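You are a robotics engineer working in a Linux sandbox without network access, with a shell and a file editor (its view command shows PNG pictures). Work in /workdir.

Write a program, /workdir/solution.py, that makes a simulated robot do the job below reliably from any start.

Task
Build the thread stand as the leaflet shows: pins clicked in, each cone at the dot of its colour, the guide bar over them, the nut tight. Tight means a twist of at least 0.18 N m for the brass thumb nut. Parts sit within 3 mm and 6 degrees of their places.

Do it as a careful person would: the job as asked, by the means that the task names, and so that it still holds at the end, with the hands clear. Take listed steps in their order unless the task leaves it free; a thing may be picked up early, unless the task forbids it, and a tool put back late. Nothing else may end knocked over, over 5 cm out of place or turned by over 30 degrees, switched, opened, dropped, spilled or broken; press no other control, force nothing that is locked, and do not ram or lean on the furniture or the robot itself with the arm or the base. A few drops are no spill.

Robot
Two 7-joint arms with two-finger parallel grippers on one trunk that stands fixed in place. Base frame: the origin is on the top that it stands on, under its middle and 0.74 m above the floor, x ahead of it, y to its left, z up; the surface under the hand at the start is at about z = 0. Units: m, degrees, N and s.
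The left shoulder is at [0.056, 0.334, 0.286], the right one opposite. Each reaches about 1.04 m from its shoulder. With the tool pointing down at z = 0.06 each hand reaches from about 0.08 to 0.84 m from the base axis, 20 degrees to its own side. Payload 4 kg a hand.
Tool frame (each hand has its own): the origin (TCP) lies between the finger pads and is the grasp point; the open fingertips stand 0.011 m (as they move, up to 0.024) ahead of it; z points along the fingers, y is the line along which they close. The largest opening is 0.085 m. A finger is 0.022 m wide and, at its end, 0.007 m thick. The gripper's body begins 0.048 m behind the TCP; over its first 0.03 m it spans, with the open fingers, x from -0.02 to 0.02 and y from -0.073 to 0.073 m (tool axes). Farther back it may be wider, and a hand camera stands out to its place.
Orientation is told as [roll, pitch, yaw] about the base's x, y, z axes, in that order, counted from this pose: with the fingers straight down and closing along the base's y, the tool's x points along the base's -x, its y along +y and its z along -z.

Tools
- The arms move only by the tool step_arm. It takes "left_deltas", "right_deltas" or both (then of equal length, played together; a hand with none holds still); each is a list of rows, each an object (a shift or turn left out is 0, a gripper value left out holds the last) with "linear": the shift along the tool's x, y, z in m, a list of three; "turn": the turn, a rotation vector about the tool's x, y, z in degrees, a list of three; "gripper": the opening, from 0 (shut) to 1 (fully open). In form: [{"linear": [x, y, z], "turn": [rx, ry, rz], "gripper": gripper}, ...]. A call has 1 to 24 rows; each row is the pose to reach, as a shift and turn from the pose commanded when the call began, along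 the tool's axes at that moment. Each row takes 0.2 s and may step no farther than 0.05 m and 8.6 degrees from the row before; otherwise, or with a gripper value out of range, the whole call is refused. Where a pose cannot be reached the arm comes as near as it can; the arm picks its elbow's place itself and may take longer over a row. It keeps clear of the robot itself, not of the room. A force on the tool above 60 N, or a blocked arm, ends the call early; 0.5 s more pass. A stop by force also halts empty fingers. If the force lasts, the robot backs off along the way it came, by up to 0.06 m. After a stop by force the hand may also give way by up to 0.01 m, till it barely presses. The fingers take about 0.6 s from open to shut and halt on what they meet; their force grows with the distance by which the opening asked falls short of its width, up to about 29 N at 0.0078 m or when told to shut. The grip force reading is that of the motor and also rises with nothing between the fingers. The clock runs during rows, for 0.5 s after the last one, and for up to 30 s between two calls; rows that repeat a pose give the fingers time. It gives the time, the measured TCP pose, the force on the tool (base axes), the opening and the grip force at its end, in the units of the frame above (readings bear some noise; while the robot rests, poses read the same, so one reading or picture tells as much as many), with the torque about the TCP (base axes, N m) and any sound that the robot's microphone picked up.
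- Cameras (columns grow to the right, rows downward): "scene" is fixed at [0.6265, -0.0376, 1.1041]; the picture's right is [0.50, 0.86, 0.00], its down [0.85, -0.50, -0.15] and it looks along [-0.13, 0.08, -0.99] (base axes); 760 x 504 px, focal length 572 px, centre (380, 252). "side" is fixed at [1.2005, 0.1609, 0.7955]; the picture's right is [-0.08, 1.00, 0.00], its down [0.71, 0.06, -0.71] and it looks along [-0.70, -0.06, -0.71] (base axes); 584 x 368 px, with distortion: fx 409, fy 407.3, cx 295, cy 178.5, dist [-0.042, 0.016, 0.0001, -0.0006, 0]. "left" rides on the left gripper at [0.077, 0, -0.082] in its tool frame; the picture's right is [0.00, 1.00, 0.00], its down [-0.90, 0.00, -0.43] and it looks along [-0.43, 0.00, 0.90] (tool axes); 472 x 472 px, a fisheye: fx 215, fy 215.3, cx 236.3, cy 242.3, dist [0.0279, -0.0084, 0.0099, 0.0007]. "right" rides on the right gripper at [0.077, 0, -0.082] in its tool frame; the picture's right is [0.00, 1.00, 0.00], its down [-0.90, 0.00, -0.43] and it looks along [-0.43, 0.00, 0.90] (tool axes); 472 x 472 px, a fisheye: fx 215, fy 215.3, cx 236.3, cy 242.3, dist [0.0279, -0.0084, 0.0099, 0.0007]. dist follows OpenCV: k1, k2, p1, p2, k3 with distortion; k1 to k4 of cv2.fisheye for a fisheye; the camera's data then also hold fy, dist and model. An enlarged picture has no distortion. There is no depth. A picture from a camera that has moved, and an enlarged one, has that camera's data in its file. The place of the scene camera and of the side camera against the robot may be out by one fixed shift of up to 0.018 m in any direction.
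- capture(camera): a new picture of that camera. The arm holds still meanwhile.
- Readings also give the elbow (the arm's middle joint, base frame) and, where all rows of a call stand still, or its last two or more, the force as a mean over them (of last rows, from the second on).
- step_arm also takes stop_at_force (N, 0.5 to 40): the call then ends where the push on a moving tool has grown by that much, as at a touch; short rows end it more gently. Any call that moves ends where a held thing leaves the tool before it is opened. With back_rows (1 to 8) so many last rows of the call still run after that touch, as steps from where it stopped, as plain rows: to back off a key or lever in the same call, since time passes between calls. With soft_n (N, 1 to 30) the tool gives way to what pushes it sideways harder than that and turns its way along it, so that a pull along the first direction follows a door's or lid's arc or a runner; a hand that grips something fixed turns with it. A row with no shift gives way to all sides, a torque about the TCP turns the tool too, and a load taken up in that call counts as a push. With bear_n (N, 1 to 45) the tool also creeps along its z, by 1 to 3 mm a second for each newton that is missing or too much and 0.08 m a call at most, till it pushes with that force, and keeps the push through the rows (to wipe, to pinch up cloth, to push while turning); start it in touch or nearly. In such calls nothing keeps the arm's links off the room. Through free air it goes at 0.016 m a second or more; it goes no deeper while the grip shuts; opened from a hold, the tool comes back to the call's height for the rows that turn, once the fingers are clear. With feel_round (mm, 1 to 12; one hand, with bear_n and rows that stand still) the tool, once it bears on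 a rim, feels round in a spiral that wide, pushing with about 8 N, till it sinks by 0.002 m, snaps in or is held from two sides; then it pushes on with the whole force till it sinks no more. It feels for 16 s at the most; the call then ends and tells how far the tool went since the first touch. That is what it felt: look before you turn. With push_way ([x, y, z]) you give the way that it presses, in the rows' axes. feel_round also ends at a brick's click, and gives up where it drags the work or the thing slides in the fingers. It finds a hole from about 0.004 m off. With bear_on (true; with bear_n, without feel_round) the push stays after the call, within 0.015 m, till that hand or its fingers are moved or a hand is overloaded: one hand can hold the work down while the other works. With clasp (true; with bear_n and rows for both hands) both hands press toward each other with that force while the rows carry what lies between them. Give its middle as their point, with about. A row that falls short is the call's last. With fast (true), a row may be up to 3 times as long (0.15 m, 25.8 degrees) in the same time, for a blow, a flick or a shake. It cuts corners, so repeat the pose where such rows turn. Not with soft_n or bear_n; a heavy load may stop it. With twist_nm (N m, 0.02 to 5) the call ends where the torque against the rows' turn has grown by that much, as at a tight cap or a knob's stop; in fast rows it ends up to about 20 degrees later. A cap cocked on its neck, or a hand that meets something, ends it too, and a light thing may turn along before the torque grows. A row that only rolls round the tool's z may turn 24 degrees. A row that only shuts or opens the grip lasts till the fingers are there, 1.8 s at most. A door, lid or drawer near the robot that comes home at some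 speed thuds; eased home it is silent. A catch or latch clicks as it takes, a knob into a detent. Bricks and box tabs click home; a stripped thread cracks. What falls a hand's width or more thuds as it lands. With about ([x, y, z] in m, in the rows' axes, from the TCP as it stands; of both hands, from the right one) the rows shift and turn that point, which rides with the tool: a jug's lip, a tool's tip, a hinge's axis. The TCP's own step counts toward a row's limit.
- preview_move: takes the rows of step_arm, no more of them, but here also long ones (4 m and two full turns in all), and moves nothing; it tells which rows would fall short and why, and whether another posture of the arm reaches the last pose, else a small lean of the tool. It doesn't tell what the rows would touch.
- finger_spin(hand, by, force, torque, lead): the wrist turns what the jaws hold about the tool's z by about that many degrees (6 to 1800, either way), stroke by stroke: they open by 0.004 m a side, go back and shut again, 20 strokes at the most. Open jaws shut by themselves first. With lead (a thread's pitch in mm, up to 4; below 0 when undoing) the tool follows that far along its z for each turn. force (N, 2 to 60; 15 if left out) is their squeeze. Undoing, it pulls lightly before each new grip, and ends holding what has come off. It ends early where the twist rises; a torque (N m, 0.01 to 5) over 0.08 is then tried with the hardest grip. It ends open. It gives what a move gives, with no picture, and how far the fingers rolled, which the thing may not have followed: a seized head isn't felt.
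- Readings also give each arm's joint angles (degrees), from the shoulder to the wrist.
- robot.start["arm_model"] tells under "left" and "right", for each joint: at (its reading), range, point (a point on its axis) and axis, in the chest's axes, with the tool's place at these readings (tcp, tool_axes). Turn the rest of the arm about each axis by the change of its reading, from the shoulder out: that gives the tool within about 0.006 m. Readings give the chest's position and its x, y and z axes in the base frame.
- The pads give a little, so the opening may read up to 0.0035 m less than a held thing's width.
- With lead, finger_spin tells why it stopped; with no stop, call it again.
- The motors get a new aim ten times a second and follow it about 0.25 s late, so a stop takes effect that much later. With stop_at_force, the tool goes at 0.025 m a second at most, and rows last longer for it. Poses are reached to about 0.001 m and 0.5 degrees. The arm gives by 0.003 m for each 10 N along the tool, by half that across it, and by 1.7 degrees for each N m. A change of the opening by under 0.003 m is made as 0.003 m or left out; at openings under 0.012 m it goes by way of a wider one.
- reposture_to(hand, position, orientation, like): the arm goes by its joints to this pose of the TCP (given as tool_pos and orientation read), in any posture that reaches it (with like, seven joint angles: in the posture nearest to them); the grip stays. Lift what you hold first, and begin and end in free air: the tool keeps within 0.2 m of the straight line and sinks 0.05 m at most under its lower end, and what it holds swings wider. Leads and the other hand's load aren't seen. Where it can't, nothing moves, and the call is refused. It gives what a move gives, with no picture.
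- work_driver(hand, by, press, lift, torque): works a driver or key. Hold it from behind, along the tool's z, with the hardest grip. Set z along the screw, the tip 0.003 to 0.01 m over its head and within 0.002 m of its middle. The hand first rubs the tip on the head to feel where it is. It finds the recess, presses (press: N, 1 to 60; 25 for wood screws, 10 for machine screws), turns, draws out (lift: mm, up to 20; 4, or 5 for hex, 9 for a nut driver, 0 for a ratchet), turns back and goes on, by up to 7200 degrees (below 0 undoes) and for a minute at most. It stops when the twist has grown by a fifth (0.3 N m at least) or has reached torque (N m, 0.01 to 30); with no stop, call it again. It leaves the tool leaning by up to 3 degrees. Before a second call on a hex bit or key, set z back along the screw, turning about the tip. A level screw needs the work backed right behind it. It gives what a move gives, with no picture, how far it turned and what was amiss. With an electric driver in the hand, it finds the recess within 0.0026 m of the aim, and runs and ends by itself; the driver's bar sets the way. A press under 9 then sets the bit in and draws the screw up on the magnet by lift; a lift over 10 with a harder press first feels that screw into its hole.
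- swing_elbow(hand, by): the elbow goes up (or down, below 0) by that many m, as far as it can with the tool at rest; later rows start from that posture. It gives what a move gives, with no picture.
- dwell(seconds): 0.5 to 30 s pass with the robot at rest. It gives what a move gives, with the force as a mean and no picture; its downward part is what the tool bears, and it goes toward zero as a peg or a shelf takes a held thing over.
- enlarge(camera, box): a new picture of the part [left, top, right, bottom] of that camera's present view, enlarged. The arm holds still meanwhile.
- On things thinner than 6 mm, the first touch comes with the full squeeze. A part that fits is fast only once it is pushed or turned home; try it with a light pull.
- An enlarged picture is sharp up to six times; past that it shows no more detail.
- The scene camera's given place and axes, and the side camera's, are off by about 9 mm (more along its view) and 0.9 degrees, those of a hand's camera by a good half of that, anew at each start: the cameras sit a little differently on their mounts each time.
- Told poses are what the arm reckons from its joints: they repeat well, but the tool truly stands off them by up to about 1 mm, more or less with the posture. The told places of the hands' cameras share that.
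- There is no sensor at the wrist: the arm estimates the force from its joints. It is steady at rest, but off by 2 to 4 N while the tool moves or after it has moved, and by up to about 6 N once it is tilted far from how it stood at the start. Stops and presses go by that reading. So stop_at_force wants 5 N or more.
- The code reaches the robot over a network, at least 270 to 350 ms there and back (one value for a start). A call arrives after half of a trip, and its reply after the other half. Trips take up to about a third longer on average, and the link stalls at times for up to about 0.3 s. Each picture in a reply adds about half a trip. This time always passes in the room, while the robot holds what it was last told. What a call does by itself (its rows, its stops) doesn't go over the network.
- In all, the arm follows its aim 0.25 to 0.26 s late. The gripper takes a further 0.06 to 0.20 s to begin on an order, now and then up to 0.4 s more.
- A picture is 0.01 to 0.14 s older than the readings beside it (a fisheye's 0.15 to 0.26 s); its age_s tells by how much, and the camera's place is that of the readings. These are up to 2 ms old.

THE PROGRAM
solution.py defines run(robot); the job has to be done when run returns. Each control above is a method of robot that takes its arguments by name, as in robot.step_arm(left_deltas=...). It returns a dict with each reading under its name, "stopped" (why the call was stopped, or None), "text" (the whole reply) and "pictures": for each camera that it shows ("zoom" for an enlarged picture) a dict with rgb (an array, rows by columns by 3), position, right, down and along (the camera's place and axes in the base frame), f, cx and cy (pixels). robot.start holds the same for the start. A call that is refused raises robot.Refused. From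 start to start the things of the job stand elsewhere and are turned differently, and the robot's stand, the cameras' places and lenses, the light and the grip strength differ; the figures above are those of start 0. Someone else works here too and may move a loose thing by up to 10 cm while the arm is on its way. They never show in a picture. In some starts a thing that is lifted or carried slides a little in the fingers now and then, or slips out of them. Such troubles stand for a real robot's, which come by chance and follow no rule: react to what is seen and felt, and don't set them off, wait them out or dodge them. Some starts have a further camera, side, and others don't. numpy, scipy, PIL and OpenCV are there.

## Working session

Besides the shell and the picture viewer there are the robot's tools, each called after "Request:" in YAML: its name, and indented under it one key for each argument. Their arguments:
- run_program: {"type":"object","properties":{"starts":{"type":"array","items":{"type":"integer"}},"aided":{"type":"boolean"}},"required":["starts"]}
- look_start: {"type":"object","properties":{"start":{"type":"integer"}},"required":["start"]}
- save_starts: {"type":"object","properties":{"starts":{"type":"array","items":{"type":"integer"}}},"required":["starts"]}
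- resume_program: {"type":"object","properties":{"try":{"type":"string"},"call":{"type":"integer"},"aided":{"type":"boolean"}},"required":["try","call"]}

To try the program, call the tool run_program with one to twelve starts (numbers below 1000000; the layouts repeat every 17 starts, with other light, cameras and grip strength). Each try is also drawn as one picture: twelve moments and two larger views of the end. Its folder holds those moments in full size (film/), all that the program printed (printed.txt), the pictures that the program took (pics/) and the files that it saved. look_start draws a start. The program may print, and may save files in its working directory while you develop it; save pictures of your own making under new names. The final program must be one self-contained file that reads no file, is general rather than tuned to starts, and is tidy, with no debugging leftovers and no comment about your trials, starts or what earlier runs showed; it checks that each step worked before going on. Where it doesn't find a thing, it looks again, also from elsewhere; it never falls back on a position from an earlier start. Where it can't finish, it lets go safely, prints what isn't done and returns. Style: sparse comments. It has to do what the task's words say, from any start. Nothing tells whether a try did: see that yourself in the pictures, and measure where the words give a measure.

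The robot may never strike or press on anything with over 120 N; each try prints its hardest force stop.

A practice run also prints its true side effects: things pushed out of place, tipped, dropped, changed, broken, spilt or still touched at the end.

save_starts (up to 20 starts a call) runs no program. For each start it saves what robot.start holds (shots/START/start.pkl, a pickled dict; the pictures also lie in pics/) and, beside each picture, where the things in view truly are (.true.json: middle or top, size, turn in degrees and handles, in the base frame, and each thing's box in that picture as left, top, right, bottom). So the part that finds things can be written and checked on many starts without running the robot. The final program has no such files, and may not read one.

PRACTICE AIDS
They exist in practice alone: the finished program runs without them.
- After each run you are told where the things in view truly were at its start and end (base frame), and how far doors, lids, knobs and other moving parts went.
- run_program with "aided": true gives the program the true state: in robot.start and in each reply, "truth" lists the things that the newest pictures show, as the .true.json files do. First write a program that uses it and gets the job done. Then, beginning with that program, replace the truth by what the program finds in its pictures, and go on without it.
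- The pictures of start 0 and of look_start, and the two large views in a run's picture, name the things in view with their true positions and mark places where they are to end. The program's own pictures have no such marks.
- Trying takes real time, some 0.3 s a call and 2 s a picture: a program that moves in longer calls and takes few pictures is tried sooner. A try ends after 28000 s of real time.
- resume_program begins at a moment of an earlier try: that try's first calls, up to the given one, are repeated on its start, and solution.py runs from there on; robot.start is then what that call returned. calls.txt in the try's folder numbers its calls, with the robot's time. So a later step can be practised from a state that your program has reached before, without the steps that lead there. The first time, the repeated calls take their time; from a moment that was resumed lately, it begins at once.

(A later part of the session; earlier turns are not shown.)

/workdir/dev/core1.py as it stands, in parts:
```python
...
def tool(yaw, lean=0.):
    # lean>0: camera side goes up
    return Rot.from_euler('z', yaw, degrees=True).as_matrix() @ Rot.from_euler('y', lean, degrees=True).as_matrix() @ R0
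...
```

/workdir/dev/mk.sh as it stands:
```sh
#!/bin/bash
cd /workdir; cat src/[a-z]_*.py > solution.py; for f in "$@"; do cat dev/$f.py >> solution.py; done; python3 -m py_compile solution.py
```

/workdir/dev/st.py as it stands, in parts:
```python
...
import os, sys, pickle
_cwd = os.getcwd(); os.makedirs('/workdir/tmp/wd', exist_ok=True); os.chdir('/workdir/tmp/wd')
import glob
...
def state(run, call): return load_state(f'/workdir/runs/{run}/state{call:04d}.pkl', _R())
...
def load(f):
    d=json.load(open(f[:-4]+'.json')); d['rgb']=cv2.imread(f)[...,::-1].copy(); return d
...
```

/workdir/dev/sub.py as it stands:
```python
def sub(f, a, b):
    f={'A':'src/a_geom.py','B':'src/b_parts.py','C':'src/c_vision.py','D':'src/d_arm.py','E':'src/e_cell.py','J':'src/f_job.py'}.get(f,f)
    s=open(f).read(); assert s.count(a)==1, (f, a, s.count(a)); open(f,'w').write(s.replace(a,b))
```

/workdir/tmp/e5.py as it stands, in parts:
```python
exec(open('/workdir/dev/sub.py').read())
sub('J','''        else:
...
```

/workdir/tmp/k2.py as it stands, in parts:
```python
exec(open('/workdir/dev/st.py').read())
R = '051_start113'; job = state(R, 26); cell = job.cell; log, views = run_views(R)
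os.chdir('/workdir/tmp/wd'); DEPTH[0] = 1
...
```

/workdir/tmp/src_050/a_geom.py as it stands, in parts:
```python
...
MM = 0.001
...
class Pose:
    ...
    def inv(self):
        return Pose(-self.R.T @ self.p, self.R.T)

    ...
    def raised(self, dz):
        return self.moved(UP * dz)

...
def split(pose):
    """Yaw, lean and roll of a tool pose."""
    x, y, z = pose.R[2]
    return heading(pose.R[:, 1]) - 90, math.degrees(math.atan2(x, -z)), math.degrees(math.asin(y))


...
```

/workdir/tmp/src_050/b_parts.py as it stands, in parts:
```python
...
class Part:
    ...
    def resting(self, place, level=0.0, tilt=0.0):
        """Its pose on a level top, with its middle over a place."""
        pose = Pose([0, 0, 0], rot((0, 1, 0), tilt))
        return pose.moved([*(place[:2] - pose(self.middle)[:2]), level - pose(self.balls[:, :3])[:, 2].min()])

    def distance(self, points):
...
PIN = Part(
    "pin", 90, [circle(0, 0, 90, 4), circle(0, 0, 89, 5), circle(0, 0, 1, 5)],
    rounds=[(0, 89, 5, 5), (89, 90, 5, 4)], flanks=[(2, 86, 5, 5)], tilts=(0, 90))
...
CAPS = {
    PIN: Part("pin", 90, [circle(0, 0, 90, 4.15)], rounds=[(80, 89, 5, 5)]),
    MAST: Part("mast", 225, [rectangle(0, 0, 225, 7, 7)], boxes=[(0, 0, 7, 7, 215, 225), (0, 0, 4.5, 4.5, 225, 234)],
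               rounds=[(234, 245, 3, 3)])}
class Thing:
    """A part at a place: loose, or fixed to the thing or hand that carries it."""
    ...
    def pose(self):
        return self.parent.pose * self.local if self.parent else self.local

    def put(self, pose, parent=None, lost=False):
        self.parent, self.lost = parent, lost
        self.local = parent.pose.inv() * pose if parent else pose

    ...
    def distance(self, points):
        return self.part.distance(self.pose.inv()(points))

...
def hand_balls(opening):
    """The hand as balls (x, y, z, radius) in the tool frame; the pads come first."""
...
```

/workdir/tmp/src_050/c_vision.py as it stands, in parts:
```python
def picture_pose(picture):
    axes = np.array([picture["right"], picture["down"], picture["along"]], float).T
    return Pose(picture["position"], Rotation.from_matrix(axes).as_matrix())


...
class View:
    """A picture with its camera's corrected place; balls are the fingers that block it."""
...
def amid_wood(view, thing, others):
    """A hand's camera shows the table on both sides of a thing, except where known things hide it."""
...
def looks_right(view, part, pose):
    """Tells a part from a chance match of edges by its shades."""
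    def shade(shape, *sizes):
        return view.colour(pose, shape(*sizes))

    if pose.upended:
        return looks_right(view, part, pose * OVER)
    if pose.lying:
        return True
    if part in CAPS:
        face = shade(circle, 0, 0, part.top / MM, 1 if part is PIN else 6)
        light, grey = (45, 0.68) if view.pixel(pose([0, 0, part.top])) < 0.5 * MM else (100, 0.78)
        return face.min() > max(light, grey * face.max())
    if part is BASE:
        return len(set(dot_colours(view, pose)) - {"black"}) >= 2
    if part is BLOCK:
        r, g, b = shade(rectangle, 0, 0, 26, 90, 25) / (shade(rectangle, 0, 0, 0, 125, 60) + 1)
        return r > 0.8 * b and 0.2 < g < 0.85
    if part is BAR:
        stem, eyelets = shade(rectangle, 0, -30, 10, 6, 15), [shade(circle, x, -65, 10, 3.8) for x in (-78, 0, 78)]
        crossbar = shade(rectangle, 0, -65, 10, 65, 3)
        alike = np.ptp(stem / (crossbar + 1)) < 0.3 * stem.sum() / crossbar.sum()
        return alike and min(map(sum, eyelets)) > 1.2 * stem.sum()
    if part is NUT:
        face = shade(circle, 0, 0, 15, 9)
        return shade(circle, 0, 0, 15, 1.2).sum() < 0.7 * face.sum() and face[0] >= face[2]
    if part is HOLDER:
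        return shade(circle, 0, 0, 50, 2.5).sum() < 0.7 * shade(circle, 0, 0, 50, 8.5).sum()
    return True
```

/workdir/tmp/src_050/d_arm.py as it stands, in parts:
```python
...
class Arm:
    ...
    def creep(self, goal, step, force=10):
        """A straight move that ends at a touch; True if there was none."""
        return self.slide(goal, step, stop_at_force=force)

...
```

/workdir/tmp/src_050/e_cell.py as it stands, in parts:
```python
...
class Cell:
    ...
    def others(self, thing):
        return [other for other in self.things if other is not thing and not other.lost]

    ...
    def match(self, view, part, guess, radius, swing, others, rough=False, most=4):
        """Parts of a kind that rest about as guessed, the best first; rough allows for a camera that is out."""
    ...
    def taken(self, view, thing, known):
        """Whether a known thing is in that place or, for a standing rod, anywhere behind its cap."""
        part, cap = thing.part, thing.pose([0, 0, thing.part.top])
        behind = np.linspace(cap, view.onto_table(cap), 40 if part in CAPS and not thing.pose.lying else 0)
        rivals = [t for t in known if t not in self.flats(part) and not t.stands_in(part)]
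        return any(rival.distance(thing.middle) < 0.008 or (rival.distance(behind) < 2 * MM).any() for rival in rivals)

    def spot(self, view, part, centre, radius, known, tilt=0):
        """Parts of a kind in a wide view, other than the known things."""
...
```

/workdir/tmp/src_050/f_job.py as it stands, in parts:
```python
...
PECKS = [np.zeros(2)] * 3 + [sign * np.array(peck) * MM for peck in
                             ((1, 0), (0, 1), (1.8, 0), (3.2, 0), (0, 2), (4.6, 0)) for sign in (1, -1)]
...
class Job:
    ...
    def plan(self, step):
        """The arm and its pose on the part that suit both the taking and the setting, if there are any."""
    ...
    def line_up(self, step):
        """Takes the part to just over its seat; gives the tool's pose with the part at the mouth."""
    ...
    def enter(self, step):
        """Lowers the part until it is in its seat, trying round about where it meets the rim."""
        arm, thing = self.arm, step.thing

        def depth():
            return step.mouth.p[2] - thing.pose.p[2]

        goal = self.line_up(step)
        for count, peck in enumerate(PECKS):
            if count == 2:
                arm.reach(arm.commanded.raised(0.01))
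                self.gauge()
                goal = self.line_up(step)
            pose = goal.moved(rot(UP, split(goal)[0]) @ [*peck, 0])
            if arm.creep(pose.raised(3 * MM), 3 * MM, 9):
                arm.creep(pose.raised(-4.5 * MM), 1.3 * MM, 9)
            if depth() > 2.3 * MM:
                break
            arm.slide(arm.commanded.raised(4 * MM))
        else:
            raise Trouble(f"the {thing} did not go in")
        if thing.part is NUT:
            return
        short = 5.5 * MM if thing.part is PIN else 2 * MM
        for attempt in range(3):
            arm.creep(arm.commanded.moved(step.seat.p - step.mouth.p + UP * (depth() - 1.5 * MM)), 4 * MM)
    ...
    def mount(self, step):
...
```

View /workdir/tmp/m.jpg

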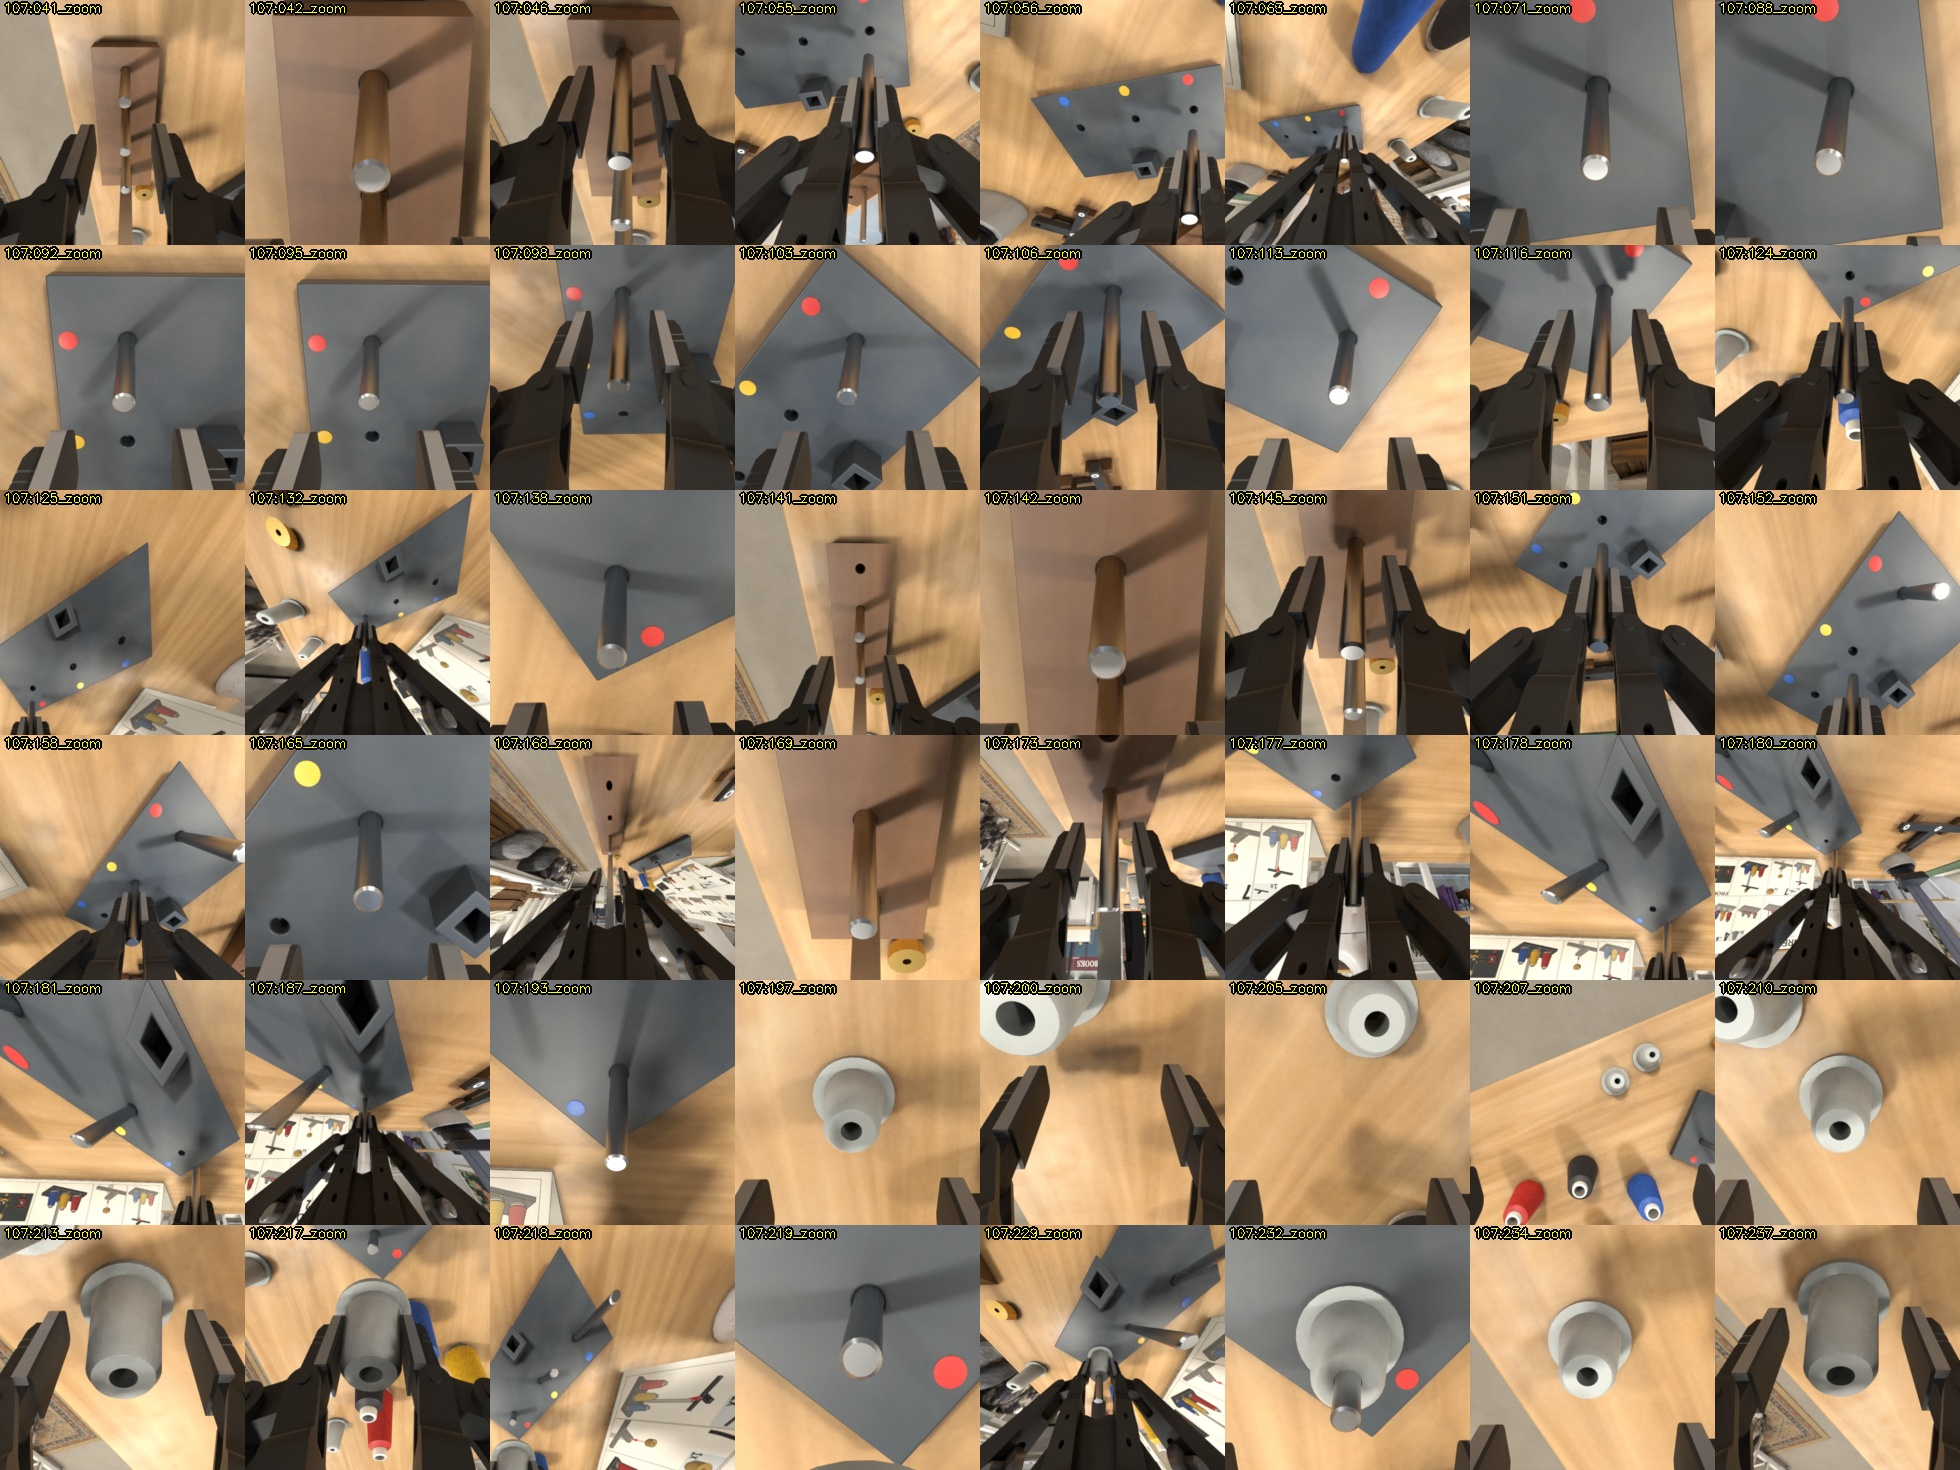

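```bash
cd /workdir && R=runs/051_start107; python3 dev/mont.py tmp/m.jpg 4 480 $R/v259_gauge_fit* $R/v259_gauge_bes* $R/v262_gauge_bes* $R/v265_gauge_bes* $R/v279_gauge_bes* $R/v283_gauge_bes* $R/v254_fetch* $R/v265_gauge_fit*; sed -n 116,124p src/b_parts.py; grep -h "gauge best_of mast\|gauge fit mast" runs/04*/log.txt runs/039*/log.txt runs/038*/log.txt | sed 's/^[0-9]* [0-9]*s *//' | awk '{print}' | head -90
```

```text
MAST = Part(
    "mast", 225,
    [rectangle(0, 0, 225, 7, 7), rectangle(0, 0, 1, 7, 7), circle(0, 0, 245, 1.8, 0, 0.3)]
    + [line((x, y, 2), (x, y, 222)) for x in (-7, 7) for y in (-7, 7)],
    boxes=[(0, 0, 7, 7, 0, 225), (0, 0, 4.5, 4.5, 225, 234)], rounds=[(234, 245, 3, 3)], flanks=[(235, 243, 3, 3)],
    period=90, tilts=(0, 90))
STUD = Part(
    "stud", 245, [circle(0, 0, 245, 1.8), circle(0, 0, 243.8, 3, 0, 0.5), circle(0, 0, 234.3, 3, 0, 0.5)],
    rounds=[(234, 243.8, 3, 3), (243.8, 245, 3, 1.8)], flanks=[(235, 243, 3, 3)])
gauge fit mast [-0.05 -0.41 -0.33] [-0.25 -0.23  0.06] sup 0.88 seen 0.56
gauge best_of mast [-0.59 -1.68 -5.14] [-1.44  0.3   0.03] sup 0.72 seen 0.57
gauge fit mast [ 0.1   0.66 -0.01] [0.25 0.06 0.02] sup 0.89 seen 0.54
gauge best_of mast [3.78 4.19 0.37] [ 1.2  -0.93  0.03] sup 0.95 seen 0.54
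gauge fit mast [ 0.35  0.82 -0.04] [0.1  0.06 0.06] sup 0.96 seen 0.54
gauge best_of mast [ 0.7   1.32 -0.7 ] [0.05 0.09 0.1 ] sup 0.96 seen 0.54
gauge fit mast [ 0.37 -0.04 -0.06] [ 0.11 -0.15 -0.05] sup 0.92 seen 0.54
gauge best_of mast [-0.72  0.11 -0.76] [ 0.12 -0.06  0.01] sup 0.91 seen 0.54
gauge fit mast [-0.49 -0.36 -0.43] [ 0.17  0.09 -0.15] sup 0.84 seen 0.55
gauge best_of mast [-0.57 -0.69 -2.1 ] [-0.12  0.17 -0.11] sup 0.91 seen 0.55
gauge fit mast [-0.14 -0.84 -0.16] [-0.15 -0.06  0.06] sup 0.91 seen 0.55
gauge best_of mast [-0.2  -1.09 -0.81] [-0.06 -0.07  0.04] sup 0.94 seen 0.55
gauge fit mast [-0.11  0.5  -0.11] [-0.24  0.05 -0.37] sup 0.9 seen 0.68
gauge best_of mast [-0.78  0.43 -5.18] [-0.33 -1.28 -0.47] sup 0.82 seen 0.68
gauge fit mast [-0.09  0.86 -0.13] [ 0.21 -0.28  0.08] sup 0.89 seen 0.53
gauge best_of mast [-0.29  1.   -0.27] [ 0.19 -0.31  0.09] sup 0.87 seen 0.53
gauge fit mast [ 0.01 -0.17 -0.16] [-0.01 -0.   -0.01] sup 0.92 seen 0.56
gauge best_of mast [ 0.01 -0.17 -0.16] [-0.01 -0.   -0.02] sup 0.92 seen 0.56
gauge fit mast [-0.08  0.01 -0.07] [-0.11 -0.15  0.17] sup 0.93 seen 0.55
gauge best_of mast [-0.2  -0.27 -0.86] [ 0.01 -0.17  0.03] sup 0.94 seen 0.53
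gauge fit mast [-0.04 -0.27 -0.26] [0.06 0.04 0.14] sup 0.94 seen 0.53
gauge best_of mast [ 0.03 -0.6  -1.17] [ 0.2  -0.01 -0.06] sup 0.94 seen 0.54
gauge fit mast [-0.07 -0.01  0.07] [0.11 0.1  0.07] sup 0.94 seen 0.54
gauge best_of mast [-0.07 -0.01  0.06] [0.11 0.1  0.09] sup 0.94 seen 0.55
gauge fit mast [-0.42  0.21 -0.17] [0.1  0.09 0.05] sup 0.8 seen 0.56
gauge best_of mast [-0.42  0.21 -0.18] [0.1  0.09 0.05] sup 0.8 seen 0.56
gauge fit mast [-0.1   0.55 -0.05] [0.07 0.18 0.  ] sup 0.69 seen 0.54
gauge best_of mast [  4.35   5.19 -27.72] [ 1.2  -0.87 -0.07] sup 0.88 seen 0.52
gauge fit mast [ 0.18 -0.54  0.07] [-0.13 -0.04  0.07] sup 0.54 seen 0.52
gauge best_of mast [-4.08 -4.01 -2.83] [-0.95  0.97 -0.09] sup 0.93 seen 0.53
gauge fit mast [-0.26 -0.12 -0.28] [-0.09  0.01 -0.06] sup 0.97 seen 0.54
gauge best_of mast [-0.46 -0.22  0.07] [-0.07 -0.02 -0.1 ] sup 0.95 seen 0.55
gauge fit mast [-0.46 -0.55  0.02] [-0.07 -0.05 -0.03] sup 0.87 seen 0.54
gauge best_of mast [-0.64 -0.6  -0.01] [-0.08 -0.01 -0.03] sup 0.87 seen 0.54
gauge fit mast [ 0.09 -0.05 -0.02] [ 0.08  0.1  -0.07] sup 0.95 seen 0.53
gauge best_of mast [ 0.63 -0.57  0.51] [ 0.07  0.06 -0.03] sup 0.94 seen 0.53
gauge fit mast [ 0.32  0.28 -0.  ] [ 0.07 -0.01  0.09] sup 0.94 seen 0.55
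gauge best_of mast [ 0.11  0.43 -0.51] [ 0.02 -0.07  0.07] sup 0.95 seen 0.54
gauge fit mast [ 0.02 -0.17  0.33] [-0.07  0.07  0.3 ] sup 0.99 seen 0.66
gauge best_of mast [-0.03 -0.2   0.34] [-0.08  0.09  0.31] sup 0.99 seen 0.66
gauge fit mast [ 0.03  0.47 -0.73] [ 0.07 -0.05  0.02] sup 0.76 seen 0.54
gauge best_of mast [-0.12  0.32 -3.16] [ 0.09 -0.05  0.13] sup 0.92 seen 0.54
gauge fit mast [-0.2   0.7   0.09] [ 0.19  0.1  -0.03] sup 0.92 seen 0.54
gauge best_of mast [-0.2   0.7   0.09] [ 0.19  0.1  -0.03] sup 0.92 seen 0.54
gauge fit mast [ 0.1   0.29 -0.13] [0.22 0.09 0.17] sup 0.96 seen 0.53
gauge best_of mast [ 0.1   0.29 -0.13] [0.22 0.09 0.17] sup 0.96 seen 0.53
gauge fit mast [ 0.48 -0.16 -0.03] [ 0.17 -0.06  0.12] sup 0.98 seen 0.54
gauge best_of mast [ 1.01 -0.12 -1.6 ] [ 0.62 -1.67  0.36] sup 0.7 seen 0.56
gauge fit mast [-0.7   0.09 -0.06] [-0.16  0.11  0.07] sup 0.88 seen 0.54
gauge best_of mast [-4.84 -1.15  6.02] [-0.89  2.79 -0.12] sup 0.71 seen 0.56
gauge fit mast [ 0.8  -0.76  0.02] [-0.21 -0.32 -0.11] sup 0.88 seen 0.54
gauge best_of mast [ 1.2  -0.57  0.37] [-0.19 -0.32 -0.14] sup 0.88 seen 0.55
gauge fit mast [-0.46 -0.08 -0.06] [-0.01  0.17 -0.19] sup 0.95 seen 0.54
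gauge best_of mast [-0.46 -0.08 -0.06] [-0.01  0.17 -0.19] sup 0.95 seen 0.54
gauge fit mast [ 0.1  -0.07 -0.57] [-0.02 -0.04 -0.03] sup 0.87 seen 0.54
gauge best_of mast [-0.61  0.41 -1.02] [0.02 0.02 0.05] sup 0.88 seen 0.54
gauge fit mast [-0.6   0.34 -0.03] [0.12 0.02 0.04] sup 0.9 seen 0.53
gauge best_of mast [-1.07  0.86 -0.6 ] [ 0.12  0.02 -0.  ] sup 0.92 seen 0.51
gauge fit mast [ 0.18 -0.03 -0.32] [-0.18 -0.1  -0.07] sup 0.96 seen 0.55
gauge best_of mast [ 0.18 -0.03 -0.32] [-0.18 -0.1  -0.07] sup 0.96 seen 0.55
gauge fit mast [ 0.38 -0.02  0.23] [ 0.07 -0.22 -0.  ] sup 0.84 seen 0.55
gauge best_of mast [1.89 0.39 0.61] [ 0.37 -1.28  0.13] sup 0.91 seen 0.56
gauge fit mast [ 0.5   0.23 -0.62] [ 0.2  -0.13 -0.05] sup 0.94 seen 0.55
gauge best_of mast [ 0.57  0.29 -0.63] [ 0.21 -0.16 -0.06] sup 0.93 seen 0.55
gauge fit mast [ 0.28  0.53 -0.27] [ 0.19 -0.12  0.08] sup 0.91 seen 0.55
gauge best_of mast [ 0.28  0.53 -0.27] [ 0.19 -0.12  0.08] sup 0.91 seen 0.55
gauge fit mast [-0.37  0.64 -0.1 ] [0.11 0.01 0.13] sup 0.88 seen 0.56
gauge best_of mast [-0.38  0.65 -0.05] [0.1  0.01 0.15] sup 0.88 seen 0.55
```

View /workdir/tmp/m.jpg

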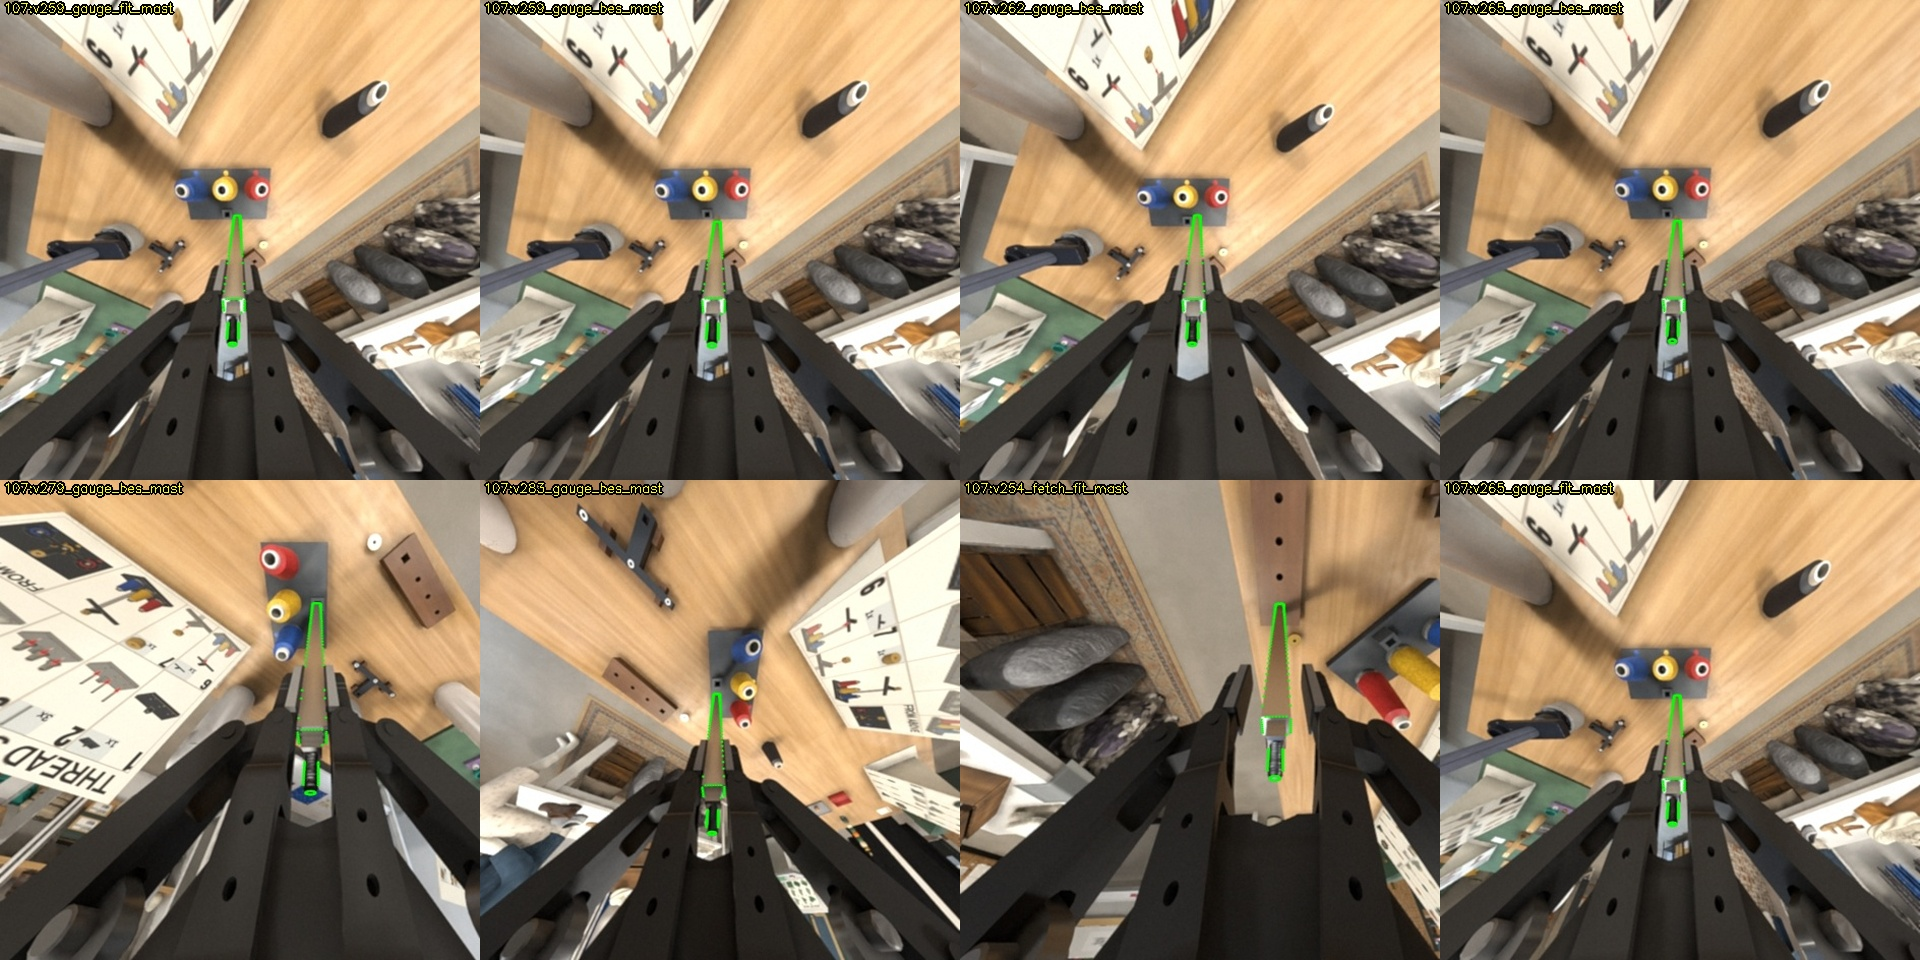

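```bash
cd /workdir && grep -n "radius" src/b_parts.py | head; python3 - <<'E'
exec(open('dev/sub.py').read())
sub('C', "        return r > 0.8 * b and 0.2 < g < 0.85\n", "        return r > 0.8 * b and 0.2 < g < (1.1 if view.tool else 0.85)\n")
sub('E', '''        return any(rival.distance(thing.middle) < 0.008 or (rival.distance(behind) < 2 * MM).any() for rival in rivals)
''', '''        near = 3 * MM if part in CAPS and thing.pose.lying else 8 * MM
        return any(rival.distance(thing.middle) < near or (rival.distance(behind) < 2 * MM).any() for rival in rivals)
''')
sub('J', '''        goal = self.line_up(step)
        for count, peck in enumerate(PECKS):''', '''        goal, bite = self.line_up(step), (4 if thing.part is PIN else 2.3) * MM
        for count, peck in enumerate(PECKS):''')
sub('J', '''                arm.creep(pose.raised(-4.5 * MM), 1.3 * MM, 9)
            if depth() > 2.3 * MM:
''', '''                arm.creep(pose.raised(-bite - 2.2 * MM), 1.3 * MM, 9)
            if depth() > bite:
''')
E
cat > tmp/k3.py <<'E'
exec(open('/workdir/dev/st.py').read())
R = '051_start113'; job = state(R, 82); cell = job.cell; arm = cell.arms[0]
os.chdir('/workdir/tmp/wd'); DEPTH[0] = 1
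step = job.steps[0]; t = step.thing; others = cell.others(t)
for n in (109, 117, 120, 122, 124, 125, 128, 129):
    p = load(f'/workdir/runs/050_start113/pics/{n:03d}_zoom.png'); tool = picture_pose(p) * arm.mount.inv()
    balls = hand_balls(0.085); balls = balls[balls[:, 2] > -0.08]; balls[:, :3] = tool(balls[:, :3])
    v = View(p, arm.correction, balls); v.tool = tool
    c = np.array([0.35, 0.1, 0.03])
    ms = cell.match(v, PIN, PIN.resting(c, 0, 90), 0.1, 180, others, True, 20)
    print(n, [(f.pose(PIN.middle) / MM, round(f.support, 2), round(f.seen, 2), amid_wood(v, Thing(PIN, f.pose), others)) for f in ms[:2]])
    fs = cell.spot(v, PIN, c, 0.1, others, 90); print('   spot', [f.middle / MM for f in fs])
    if fs: keep = fs[0]
t.put(keep.pose)
a, hold = job.plan(step); print(a and a.hand, hold and (np.round(split(hold)), hold.p / MM))
E
python3 tmp/k3.py
```

```text
35:        self.radius = np.linalg.norm(self.edges[:, :2], axis=1).max()
194:    """The hand as balls (x, y, z, radius) in the tool frame; the pads come first."""
109 [(array([325.26,  82.86,  25.  ]), np.float32(0.82), np.float64(1.0), True)]
   spot [array([325.26,  82.86,  25.  ])]
117 [(array([324.43,  83.95,  25.  ]), np.float32(0.73), np.float64(1.0), True)]
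   spot [array([324.43,  83.95,  25.  ])]
120 [(array([325.94,  82.8 ,  25.  ]), np.float32(0.72), np.float64(0.58), True)]
   spot [array([325.94,  82.8 ,  25.  ])]
122 [(array([324.12,  83.4 ,  25.  ]), np.float32(0.72), np.float64(1.0), True)]
   spot [array([324.12,  83.4 ,  25.  ])]
124 [(array([325.21,  82.4 ,  25.  ]), np.float32(0.82), np.float64(1.0), True)]
   spot [array([325.21,  82.4 ,  25.  ])]
125 [(array([325.01,  82.56,  25.  ]), np.float32(0.83), np.float64(1.0), True)]
   spot [array([325.01,  82.56,  25.  ])]
128 [(array([325.14,  82.76,  25.  ]), np.float32(0.82), np.float64(1.0), True)]
   spot [array([325.14,  82.76,  25.  ])]
129 [(array([328.18,  84.4 ,  25.  ]), np.float32(0.82), np.float64(1.0), True)]
   spot [array([328.18,  84.4 ,  25.  ])]
left (array([-180.,   65.,    0.]), array([-23.3 ,   0.  ,  65.36]))
```

```bash
cd /workdir && cat dev/res.sh; echo ---; cat dev/x9.py; echo ---; cat dev/x10.py; sed -n 88,96p runs/050_start113/calls.txt
```

```text
#!/bin/bash
# usage: res.sh run call [extra dev files]
cd /workdir; r=$1; c=$2; shift 2; dev/mk.sh debug "$@"
cat >> solution.py <<EOT

_Job = Job
def Job(robot):
    job = load_state('/workdir/runs/$r/state$(printf %04d $c).pkl', robot)
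    if 'patch' in globals(): patch(job)
    return job
EOT
---
def _straighten(self, bar, nut):
    arm = self.arm
    def true(): return self.cell.base.pose * Pose(SOCKET + UP * (SHOULDER - WAYS[MAST].entry))
    def measure(tag):
        out = []
        for turn in (90, 0):
            pose = tool_pose(nut.seat.p + nut.way.grip + UP * HOVER, true().yaw + 90 + turn + 0)
            arm.travel(pose, nut.way.opening)
            self.survey_base(); self.inspect(bar)
            t = true()
            out.append(np.r_[(t.inv()(bar.thing.pose([0, 0, BAR.top])))[:2] / MM, wrap(bar.thing.pose.yaw - t.yaw)])
        truth = {x['name']: x for x in self.cell.reply.get('truth', [])}
        print(tag, *out, truth.get('thread guide bar', {}).get('centre'), truth.get('brass thumb nut', {}).get('centre'), true()(BAR.middle).round(4) * 1000)
        return out[0][:2]
    def push(d, beyond):
        t = true()
        self.nudge(nut.way, t([0, 0, BAR.top]), t.R @ unit(np.array([*d, 0.0])), beyond * MM)
        self.withdraw()
        return measure(f'push {d} {beyond}')
    measure('start')
    push((0, 1), 3.7)
    push((1, 0), 4.5)
    push((0, 1), 3.7)
    push((0, 1), 5.0)
    push((-1, 0), 4.5)
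    push((0, 1), 3.7)
    push((1, 1), 5.5)
    push((0, 1), 3.7)
Job.straighten = _straighten
---
def patch(job):
    job.cell.reply = job.cell.robot.start
    for arm in job.cell.arms: arm.track()
    step = job.steps[0]
    if step.colour: job.choose_cone(step)
    step.thing.put(step.thing.pose, lost=True)
88 203.9 s enlarge
89 206.5 s step_arm
90 210.9 s step_arm
91 212.3 s step_arm
92 214.1 s step_arm
93 219.2 s step_arm
94 219.5 s enlarge
95 222.9 s step_arm
96 223.2 s enlarge
```

```bash
cd /workdir && dev/res.sh 051_start113 82 x10 && tail -8 solution.py
```

```text
    if step.colour: job.choose_cone(step)
    step.thing.put(step.thing.pose, lost=True)

_Job = Job
def Job(robot):
    job = load_state('/workdir/runs/051_start113/state0082.pkl', robot)
    if 'patch' in globals(): patch(job)
    return job
```

Request:
resume_program:
  try: "050_start113"
  call: 93

```text
start 113: the program ran to its end; ended at 1216 s after 429 calls; force stops 0; side effects: none; picture: runs/052_start113/film.png
truly, at the start (base frame, m): thread stand base middle [0.362, 0.141, 0.024], turned 41.0 degrees; cone holder middle [0.268, 0.24, 0.025], turned -13.0 degrees; red thread cone middle [0.564, 0.49, 0.053], turned -37.0 degrees; cone holder middle [0.489, 0.066, 0.025], turned 178.0 degrees; yellow thread cone middle [0.462, 0.419, 0.053], turned 4.0 degrees; cone holder middle [0.684, 0.402, 0.025], turned 114.0 degrees; blue thread cone middle [0.558, 0.214, 0.053], turned 13.0 degrees; square mast middle [0.302, -0.089, 0.127], turned 33.0 degrees; thread guide bar middle [0.116, -0.041, 0.019], turned 45.0 degrees; spool pin middle [0.178, -0.169, 0.051], turned 33.0 degrees; spool pin middle [0.218, -0.144, 0.051], turned 33.0 degrees;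 spool pin middle [0.257, -0.118, 0.051], turned 33.0 degrees; brass thumb nut middle [0.396, 0.013, 0.008], turned -126.0 degrees; black thread cone middle [0.541, 0.35, 0.053], turned 45.0 degrees; thread stand leaflet middle [0.32, 0.548, 0.133], turned 47.0 degrees; pin block middle [0.241, -0.128, 0.013], turned 33.0 degrees
truly, at the end (base frame, m): thread stand base middle [0.362, 0.141, 0.024], turned 41.0 degrees; cone holder middle [0.375, 0.126, 0.045], turned -101.0 degrees; red thread cone middle [0.317, 0.074, 0.078], turned 124.0 degrees; cone holder middle [0.317, 0.074, 0.045], turned 39.0 degrees; yellow thread cone middle [0.376, 0.126, 0.078], turned 145.0 degrees; cone holder middle [0.434, 0.178, 0.045], turned -159.0 degrees; blue thread cone middle [0.433, 0.177, 0.078], turned 14.0 degrees; square mast middle [0.332, 0.175, 0.143], turned 131.0 degrees; thread guide bar middle [0.352, 0.152, 0.25], turned 41.0 degrees; spool pin middle [0.316, 0.075, 0.051], turned -149.0 degrees; spool pin middle [0.375, 0.126, 0.051], turned -77.0 degrees; spool pin middle [0.433, 0.178, 0.051], turned 155.0 degrees; brass thumb nut middle [0.332, 0.175, 0.262], turned -167.0 degrees; thread stand leaflet middle [0.32, 0.548, 0.133], turned 47.0 degrees
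Trouble with the pin: the pin slipped out of the fingers.
Trouble with the nut: the nut slipped out of the fingers.
```

```bash
cd /workdir && awk '/== mount pin/{p=1} /== mount cone holder/{p=0} p' runs/052_start113/log.txt | grep -v "swing_elb\|spot" | cut -c1-170 | sed 's/ q [-0-9 ]*//' | grep -v "^  c [0-9]* step_arm . [0-9]*  \[" | head -100
```

```text
82 219s == mount pin
82 219s -> seek pin 
84 223s     finds best_of pin [0. 0. 0.] [0. 0. 0.] sup 0.0 seen 0.0
84 223s     finds best_of pin [-0.15 -0.11 -0.01] [ 0.78  0.44 -0.  ] sup 0.6 seen 1.0
85 223s     finds best_of pin [0. 0. 0.] [0. 0. 0.] sup 0.0 seen 0.0
85 223s     finds best_of pin [-0.01 -0.02  0.01] [ 0.38  0.24 -0.  ] sup 1.0 seen 1.0
85 223s   at pin [367.88 -36.43   0.  ] 0 tilt 0
85 223s   plan left [-260.    0.    0.] hold [-260.    0.    0.] [ 0.  0. 68.] [367.88 -36.43   0.  ]
87 232s     refind pin  nothing
87 232s -> seek pin
90 236s   at pin [281.34  91.71  25.  ] -11 tilt 90
90 236s   plan left [-191.  -25.    0.] hold [-180.   65.    0.] [-23.3    0.    65.36] [281.34  91.71  25.  ]
92 246s     refind pin [-1.38 -0.95  0.  ] tilt 90 dz 0.0 sup 0.71 seen 1.0 
  c 94 step_arm l 14 {'stop_at_force': 10} [0.3438, 0.0792, 0.048] [0.0, -25.3, 170.0] F [0.6, -0.6, -1.2] Tz 0.08 o 0.0318 0
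97 256s     gauge fit pin [-0.05  0.09  0.19] [ 0.    0.02 -0.26] sup 0.67 seen 0.75
97 256s     gauge best_of pin [-0.89  0.74 -7.9 ] [-0.74 -4.31 -0.42] sup 0.72 seen 0.76
103 268s !! TROUBLE in bring the pin slipped out of the fingers
103 268s -> recover pin
105 271s -> seek pin 
109 276s     finds best_of pin [-0.   -0.15 -0.01] [ 1.75  2.1  -0.  ] sup 0.75 seen 1.0
109 276s     finds best_of pin [0. 0. 0.] [0. 0. 0.] sup 0.0 seen 0.0
110 276s     finds best_of pin [0.11 0.08 0.01] [1.66 1.5  0.  ] sup 1.0 seen 1.0
110 276s     finds best_of pin [0. 0. 0.] [0. 0. 0.] sup 0.0 seen 0.0
110 276s   at pin [448.56 120.22   5.  ] -98 tilt 90
110 276s   plan left [-98.  35.   0.] hold [  0. -55.   0.] [-22.83   0.    70.01] [448.56 120.22   5.  ]
113 290s     refind pin [0.03 0.6  0.  ] tilt 90 dz 0.0 sup 0.84 seen 1.0 
  c 115 step_arm l 13 {'stop_at_force': 10} [0.4377, 0.051, 0.028] [-0.1, 35.2, -98.6] F [1.7, -0.6, -1.4] Tz 0.19 o 0.0325 0
118 298s     gauge fit pin [0.51 0.33 0.17] [ 0.18 -0.02 -0.7 ] sup 0.7 seen 0.59
118 298s     gauge best_of pin [-0.29 -1.3   4.15] [ 5.52 -0.79  0.12] sup 0.75 seen 0.57
126 312s     gauge fit pin [-0.   -0.09  0.12] [-0.25 -0.03  0.  ] sup 0.71 seen 0.59
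126 312s     gauge best_of pin [-1.29 -2.51 -0.79] [-4.97  2.33  0.11] sup 0.79 seen 0.58
127 312s     fit_base fit base [0.45 0.73 0.61] [-0.   -0.   -0.35] sup 0.9 seen 0.89
  c 129 step_arm l 5 {'stop_at_force': 10} [0.387, 0.1455, 0.0991] [-1.3, -54.9, -117.8] F [-0.1, -0.3, 0.3] Tz 0.0 o 0.0101 22
  c 130 step_arm l 2 {'stop_at_force': 9} [0.3873, 0.1457, 0.0938] [-1.4, -54.9, -117.8] F [0.3, 0.0, 0.0] Tz -0.04 o 0.0101 23
  c 131 step_arm l 8 {'stop_at_force': 9} [0.3873, 0.1455, 0.0859] [-1.3, -55.0, -117.8] F [-0.2, 1.0, 3.3] Tz 0.06 o 0.0101 23
  c 132 step_arm l 3 {'stop_at_force': 10} [0.3872, 0.1449, 0.0792] [-0.9, -55.0, -118.2] F [-1.2, 1.6, -1.4] Tz 0.09 o 0.0101 22['stopped in r
132 322s   entered [ 0.47 -1.11  2.26] 0.3 F [-1.2  1.6 -1.4]
133 322s     fit_base fit base [-0.08 -0.35  0.24] [-0.   -0.   -0.39] sup 0.7 seen 0.74
  c 134 step_arm l 5 {'bear_n': 18} [0.3871, 0.145, 0.0736] [-1.0, -55.6, -118.0] F [-1.5, 1.8, 12.3] Tz 0.01 o 0.0101 23['heard: snap']
139 330s     seen_in_seat best_of pin [-0.01  0.03  0.  ] [1.56 0.52 0.  ] sup 0.86 seen 0.65
139 330s == mount pin
139 330s   plan left [-7.  0.  0.] hold [-40.   0.   0.] [ 0.  0. 68.] [ 255.24 -122.65    6.  ]
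153 355s     refind pin block [2.71 3.87 0.  ] tilt 0 dz 0.8 sup 0.89 seen 0.81 
154 355s     sight best_of pin [ 0.19 -0.07  0.35] [ 0.05 -0.19 -0.  ] sup 0.97 seen 0.67
  c 156 step_arm l 13 {'stop_at_force': 10} [0.2577, -0.1192, 0.0742] [0.1, -0.2, -7.4] F [0.8, 0.6, 0.1] Tz -0.05 o 0.0315 0
157 360s     fetch fit pin [ 0.09  0.01 -0.03] [0.03 0.02 0.  ] sup 0.95 seen 0.68
162 373s     gauge fit pin [ 0.51 -0.5  -0.05] [-0.34  0.08  0.  ] sup 0.76 seen 0.77
162 373s     gauge best_of pin [ 0.04 -0.04  0.06] [ 0.02  0.   -0.  ] sup 0.75 seen 0.77
163 373s     fit_base fit base [-0.61 -0.1  -0.23] [-0.   -0.    0.29] sup 0.89 seen 0.84
  c 165 step_arm l 5 {'stop_at_force': 10} [0.4334, 0.178, 0.0965] [-0.2, -0.3, 120.7] F [0.7, -0.9, -0.9] Tz -0.05 o 0.0101 23
  c 166 step_arm l 2 {'stop_at_force': 9} [0.433, 0.1774, 0.0908] [-0.2, -0.3, 120.7] F [0.5, -0.9, -0.7] Tz 0.04 o 0.0101 23
  c 167 step_arm l 7 {'stop_at_force': 9} [0.4333, 0.1776, 0.0874] [-0.2, -0.3, 120.7] F [0.2, -0.7, -0.7] Tz -0.04 o 0.0101 23['stopped in row 
  c 169 step_arm l 1 {'stop_at_force': 9} [0.4326, 0.177, 0.0911] [-0.2, -0.3, 120.7] F [0.9, -0.5, -1.3] Tz -0.24 o 0.0101 23
  c 170 step_arm l 8 {'stop_at_force': 9} [0.4333, 0.1771, 0.0831] [-0.3, -0.3, 120.7] F [0.8, -0.4, 2.3] Tz -0.01 o 0.0101 23
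  c 171 step_arm l 3 {'stop_at_force': 10} [0.4334, 0.1768, 0.078] [-0.2, -0.2, 120.7] F [0.4, -0.5, 0.0] Tz -0.01 o 0.0101 22['stopped in row 3
171 387s   entered [ 0.16 -0.58  3.65] 0.1 F [ 0.4 -0.5  0. ]
172 387s     fit_base fit base [-0.32 -0.1   0.11] [-0.    0.   -0.05] sup 0.98 seen 0.75
  c 173 step_arm l 5 {'bear_n': 18} [0.4338, 0.1764, 0.0722] [-0.2, -0.1, 120.7] F [-1.6, -0.7, 11.5] Tz 0.09 o 0.0101 23
  c 174 step_arm l 21 {'bear_n': 18} [0.4346, 0.1756, 0.0597] [-0.2, 0.0, 120.7] F [-2.7, -2.0, 15.7] Tz 0.04 o 0.0095 22['heard: snap']
179 400s     seen_in_seat best_of pin [-0.03 -0.04 -0.  ] [ 0.08  0.07 -0.  ] sup 0.92 seen 0.7
```

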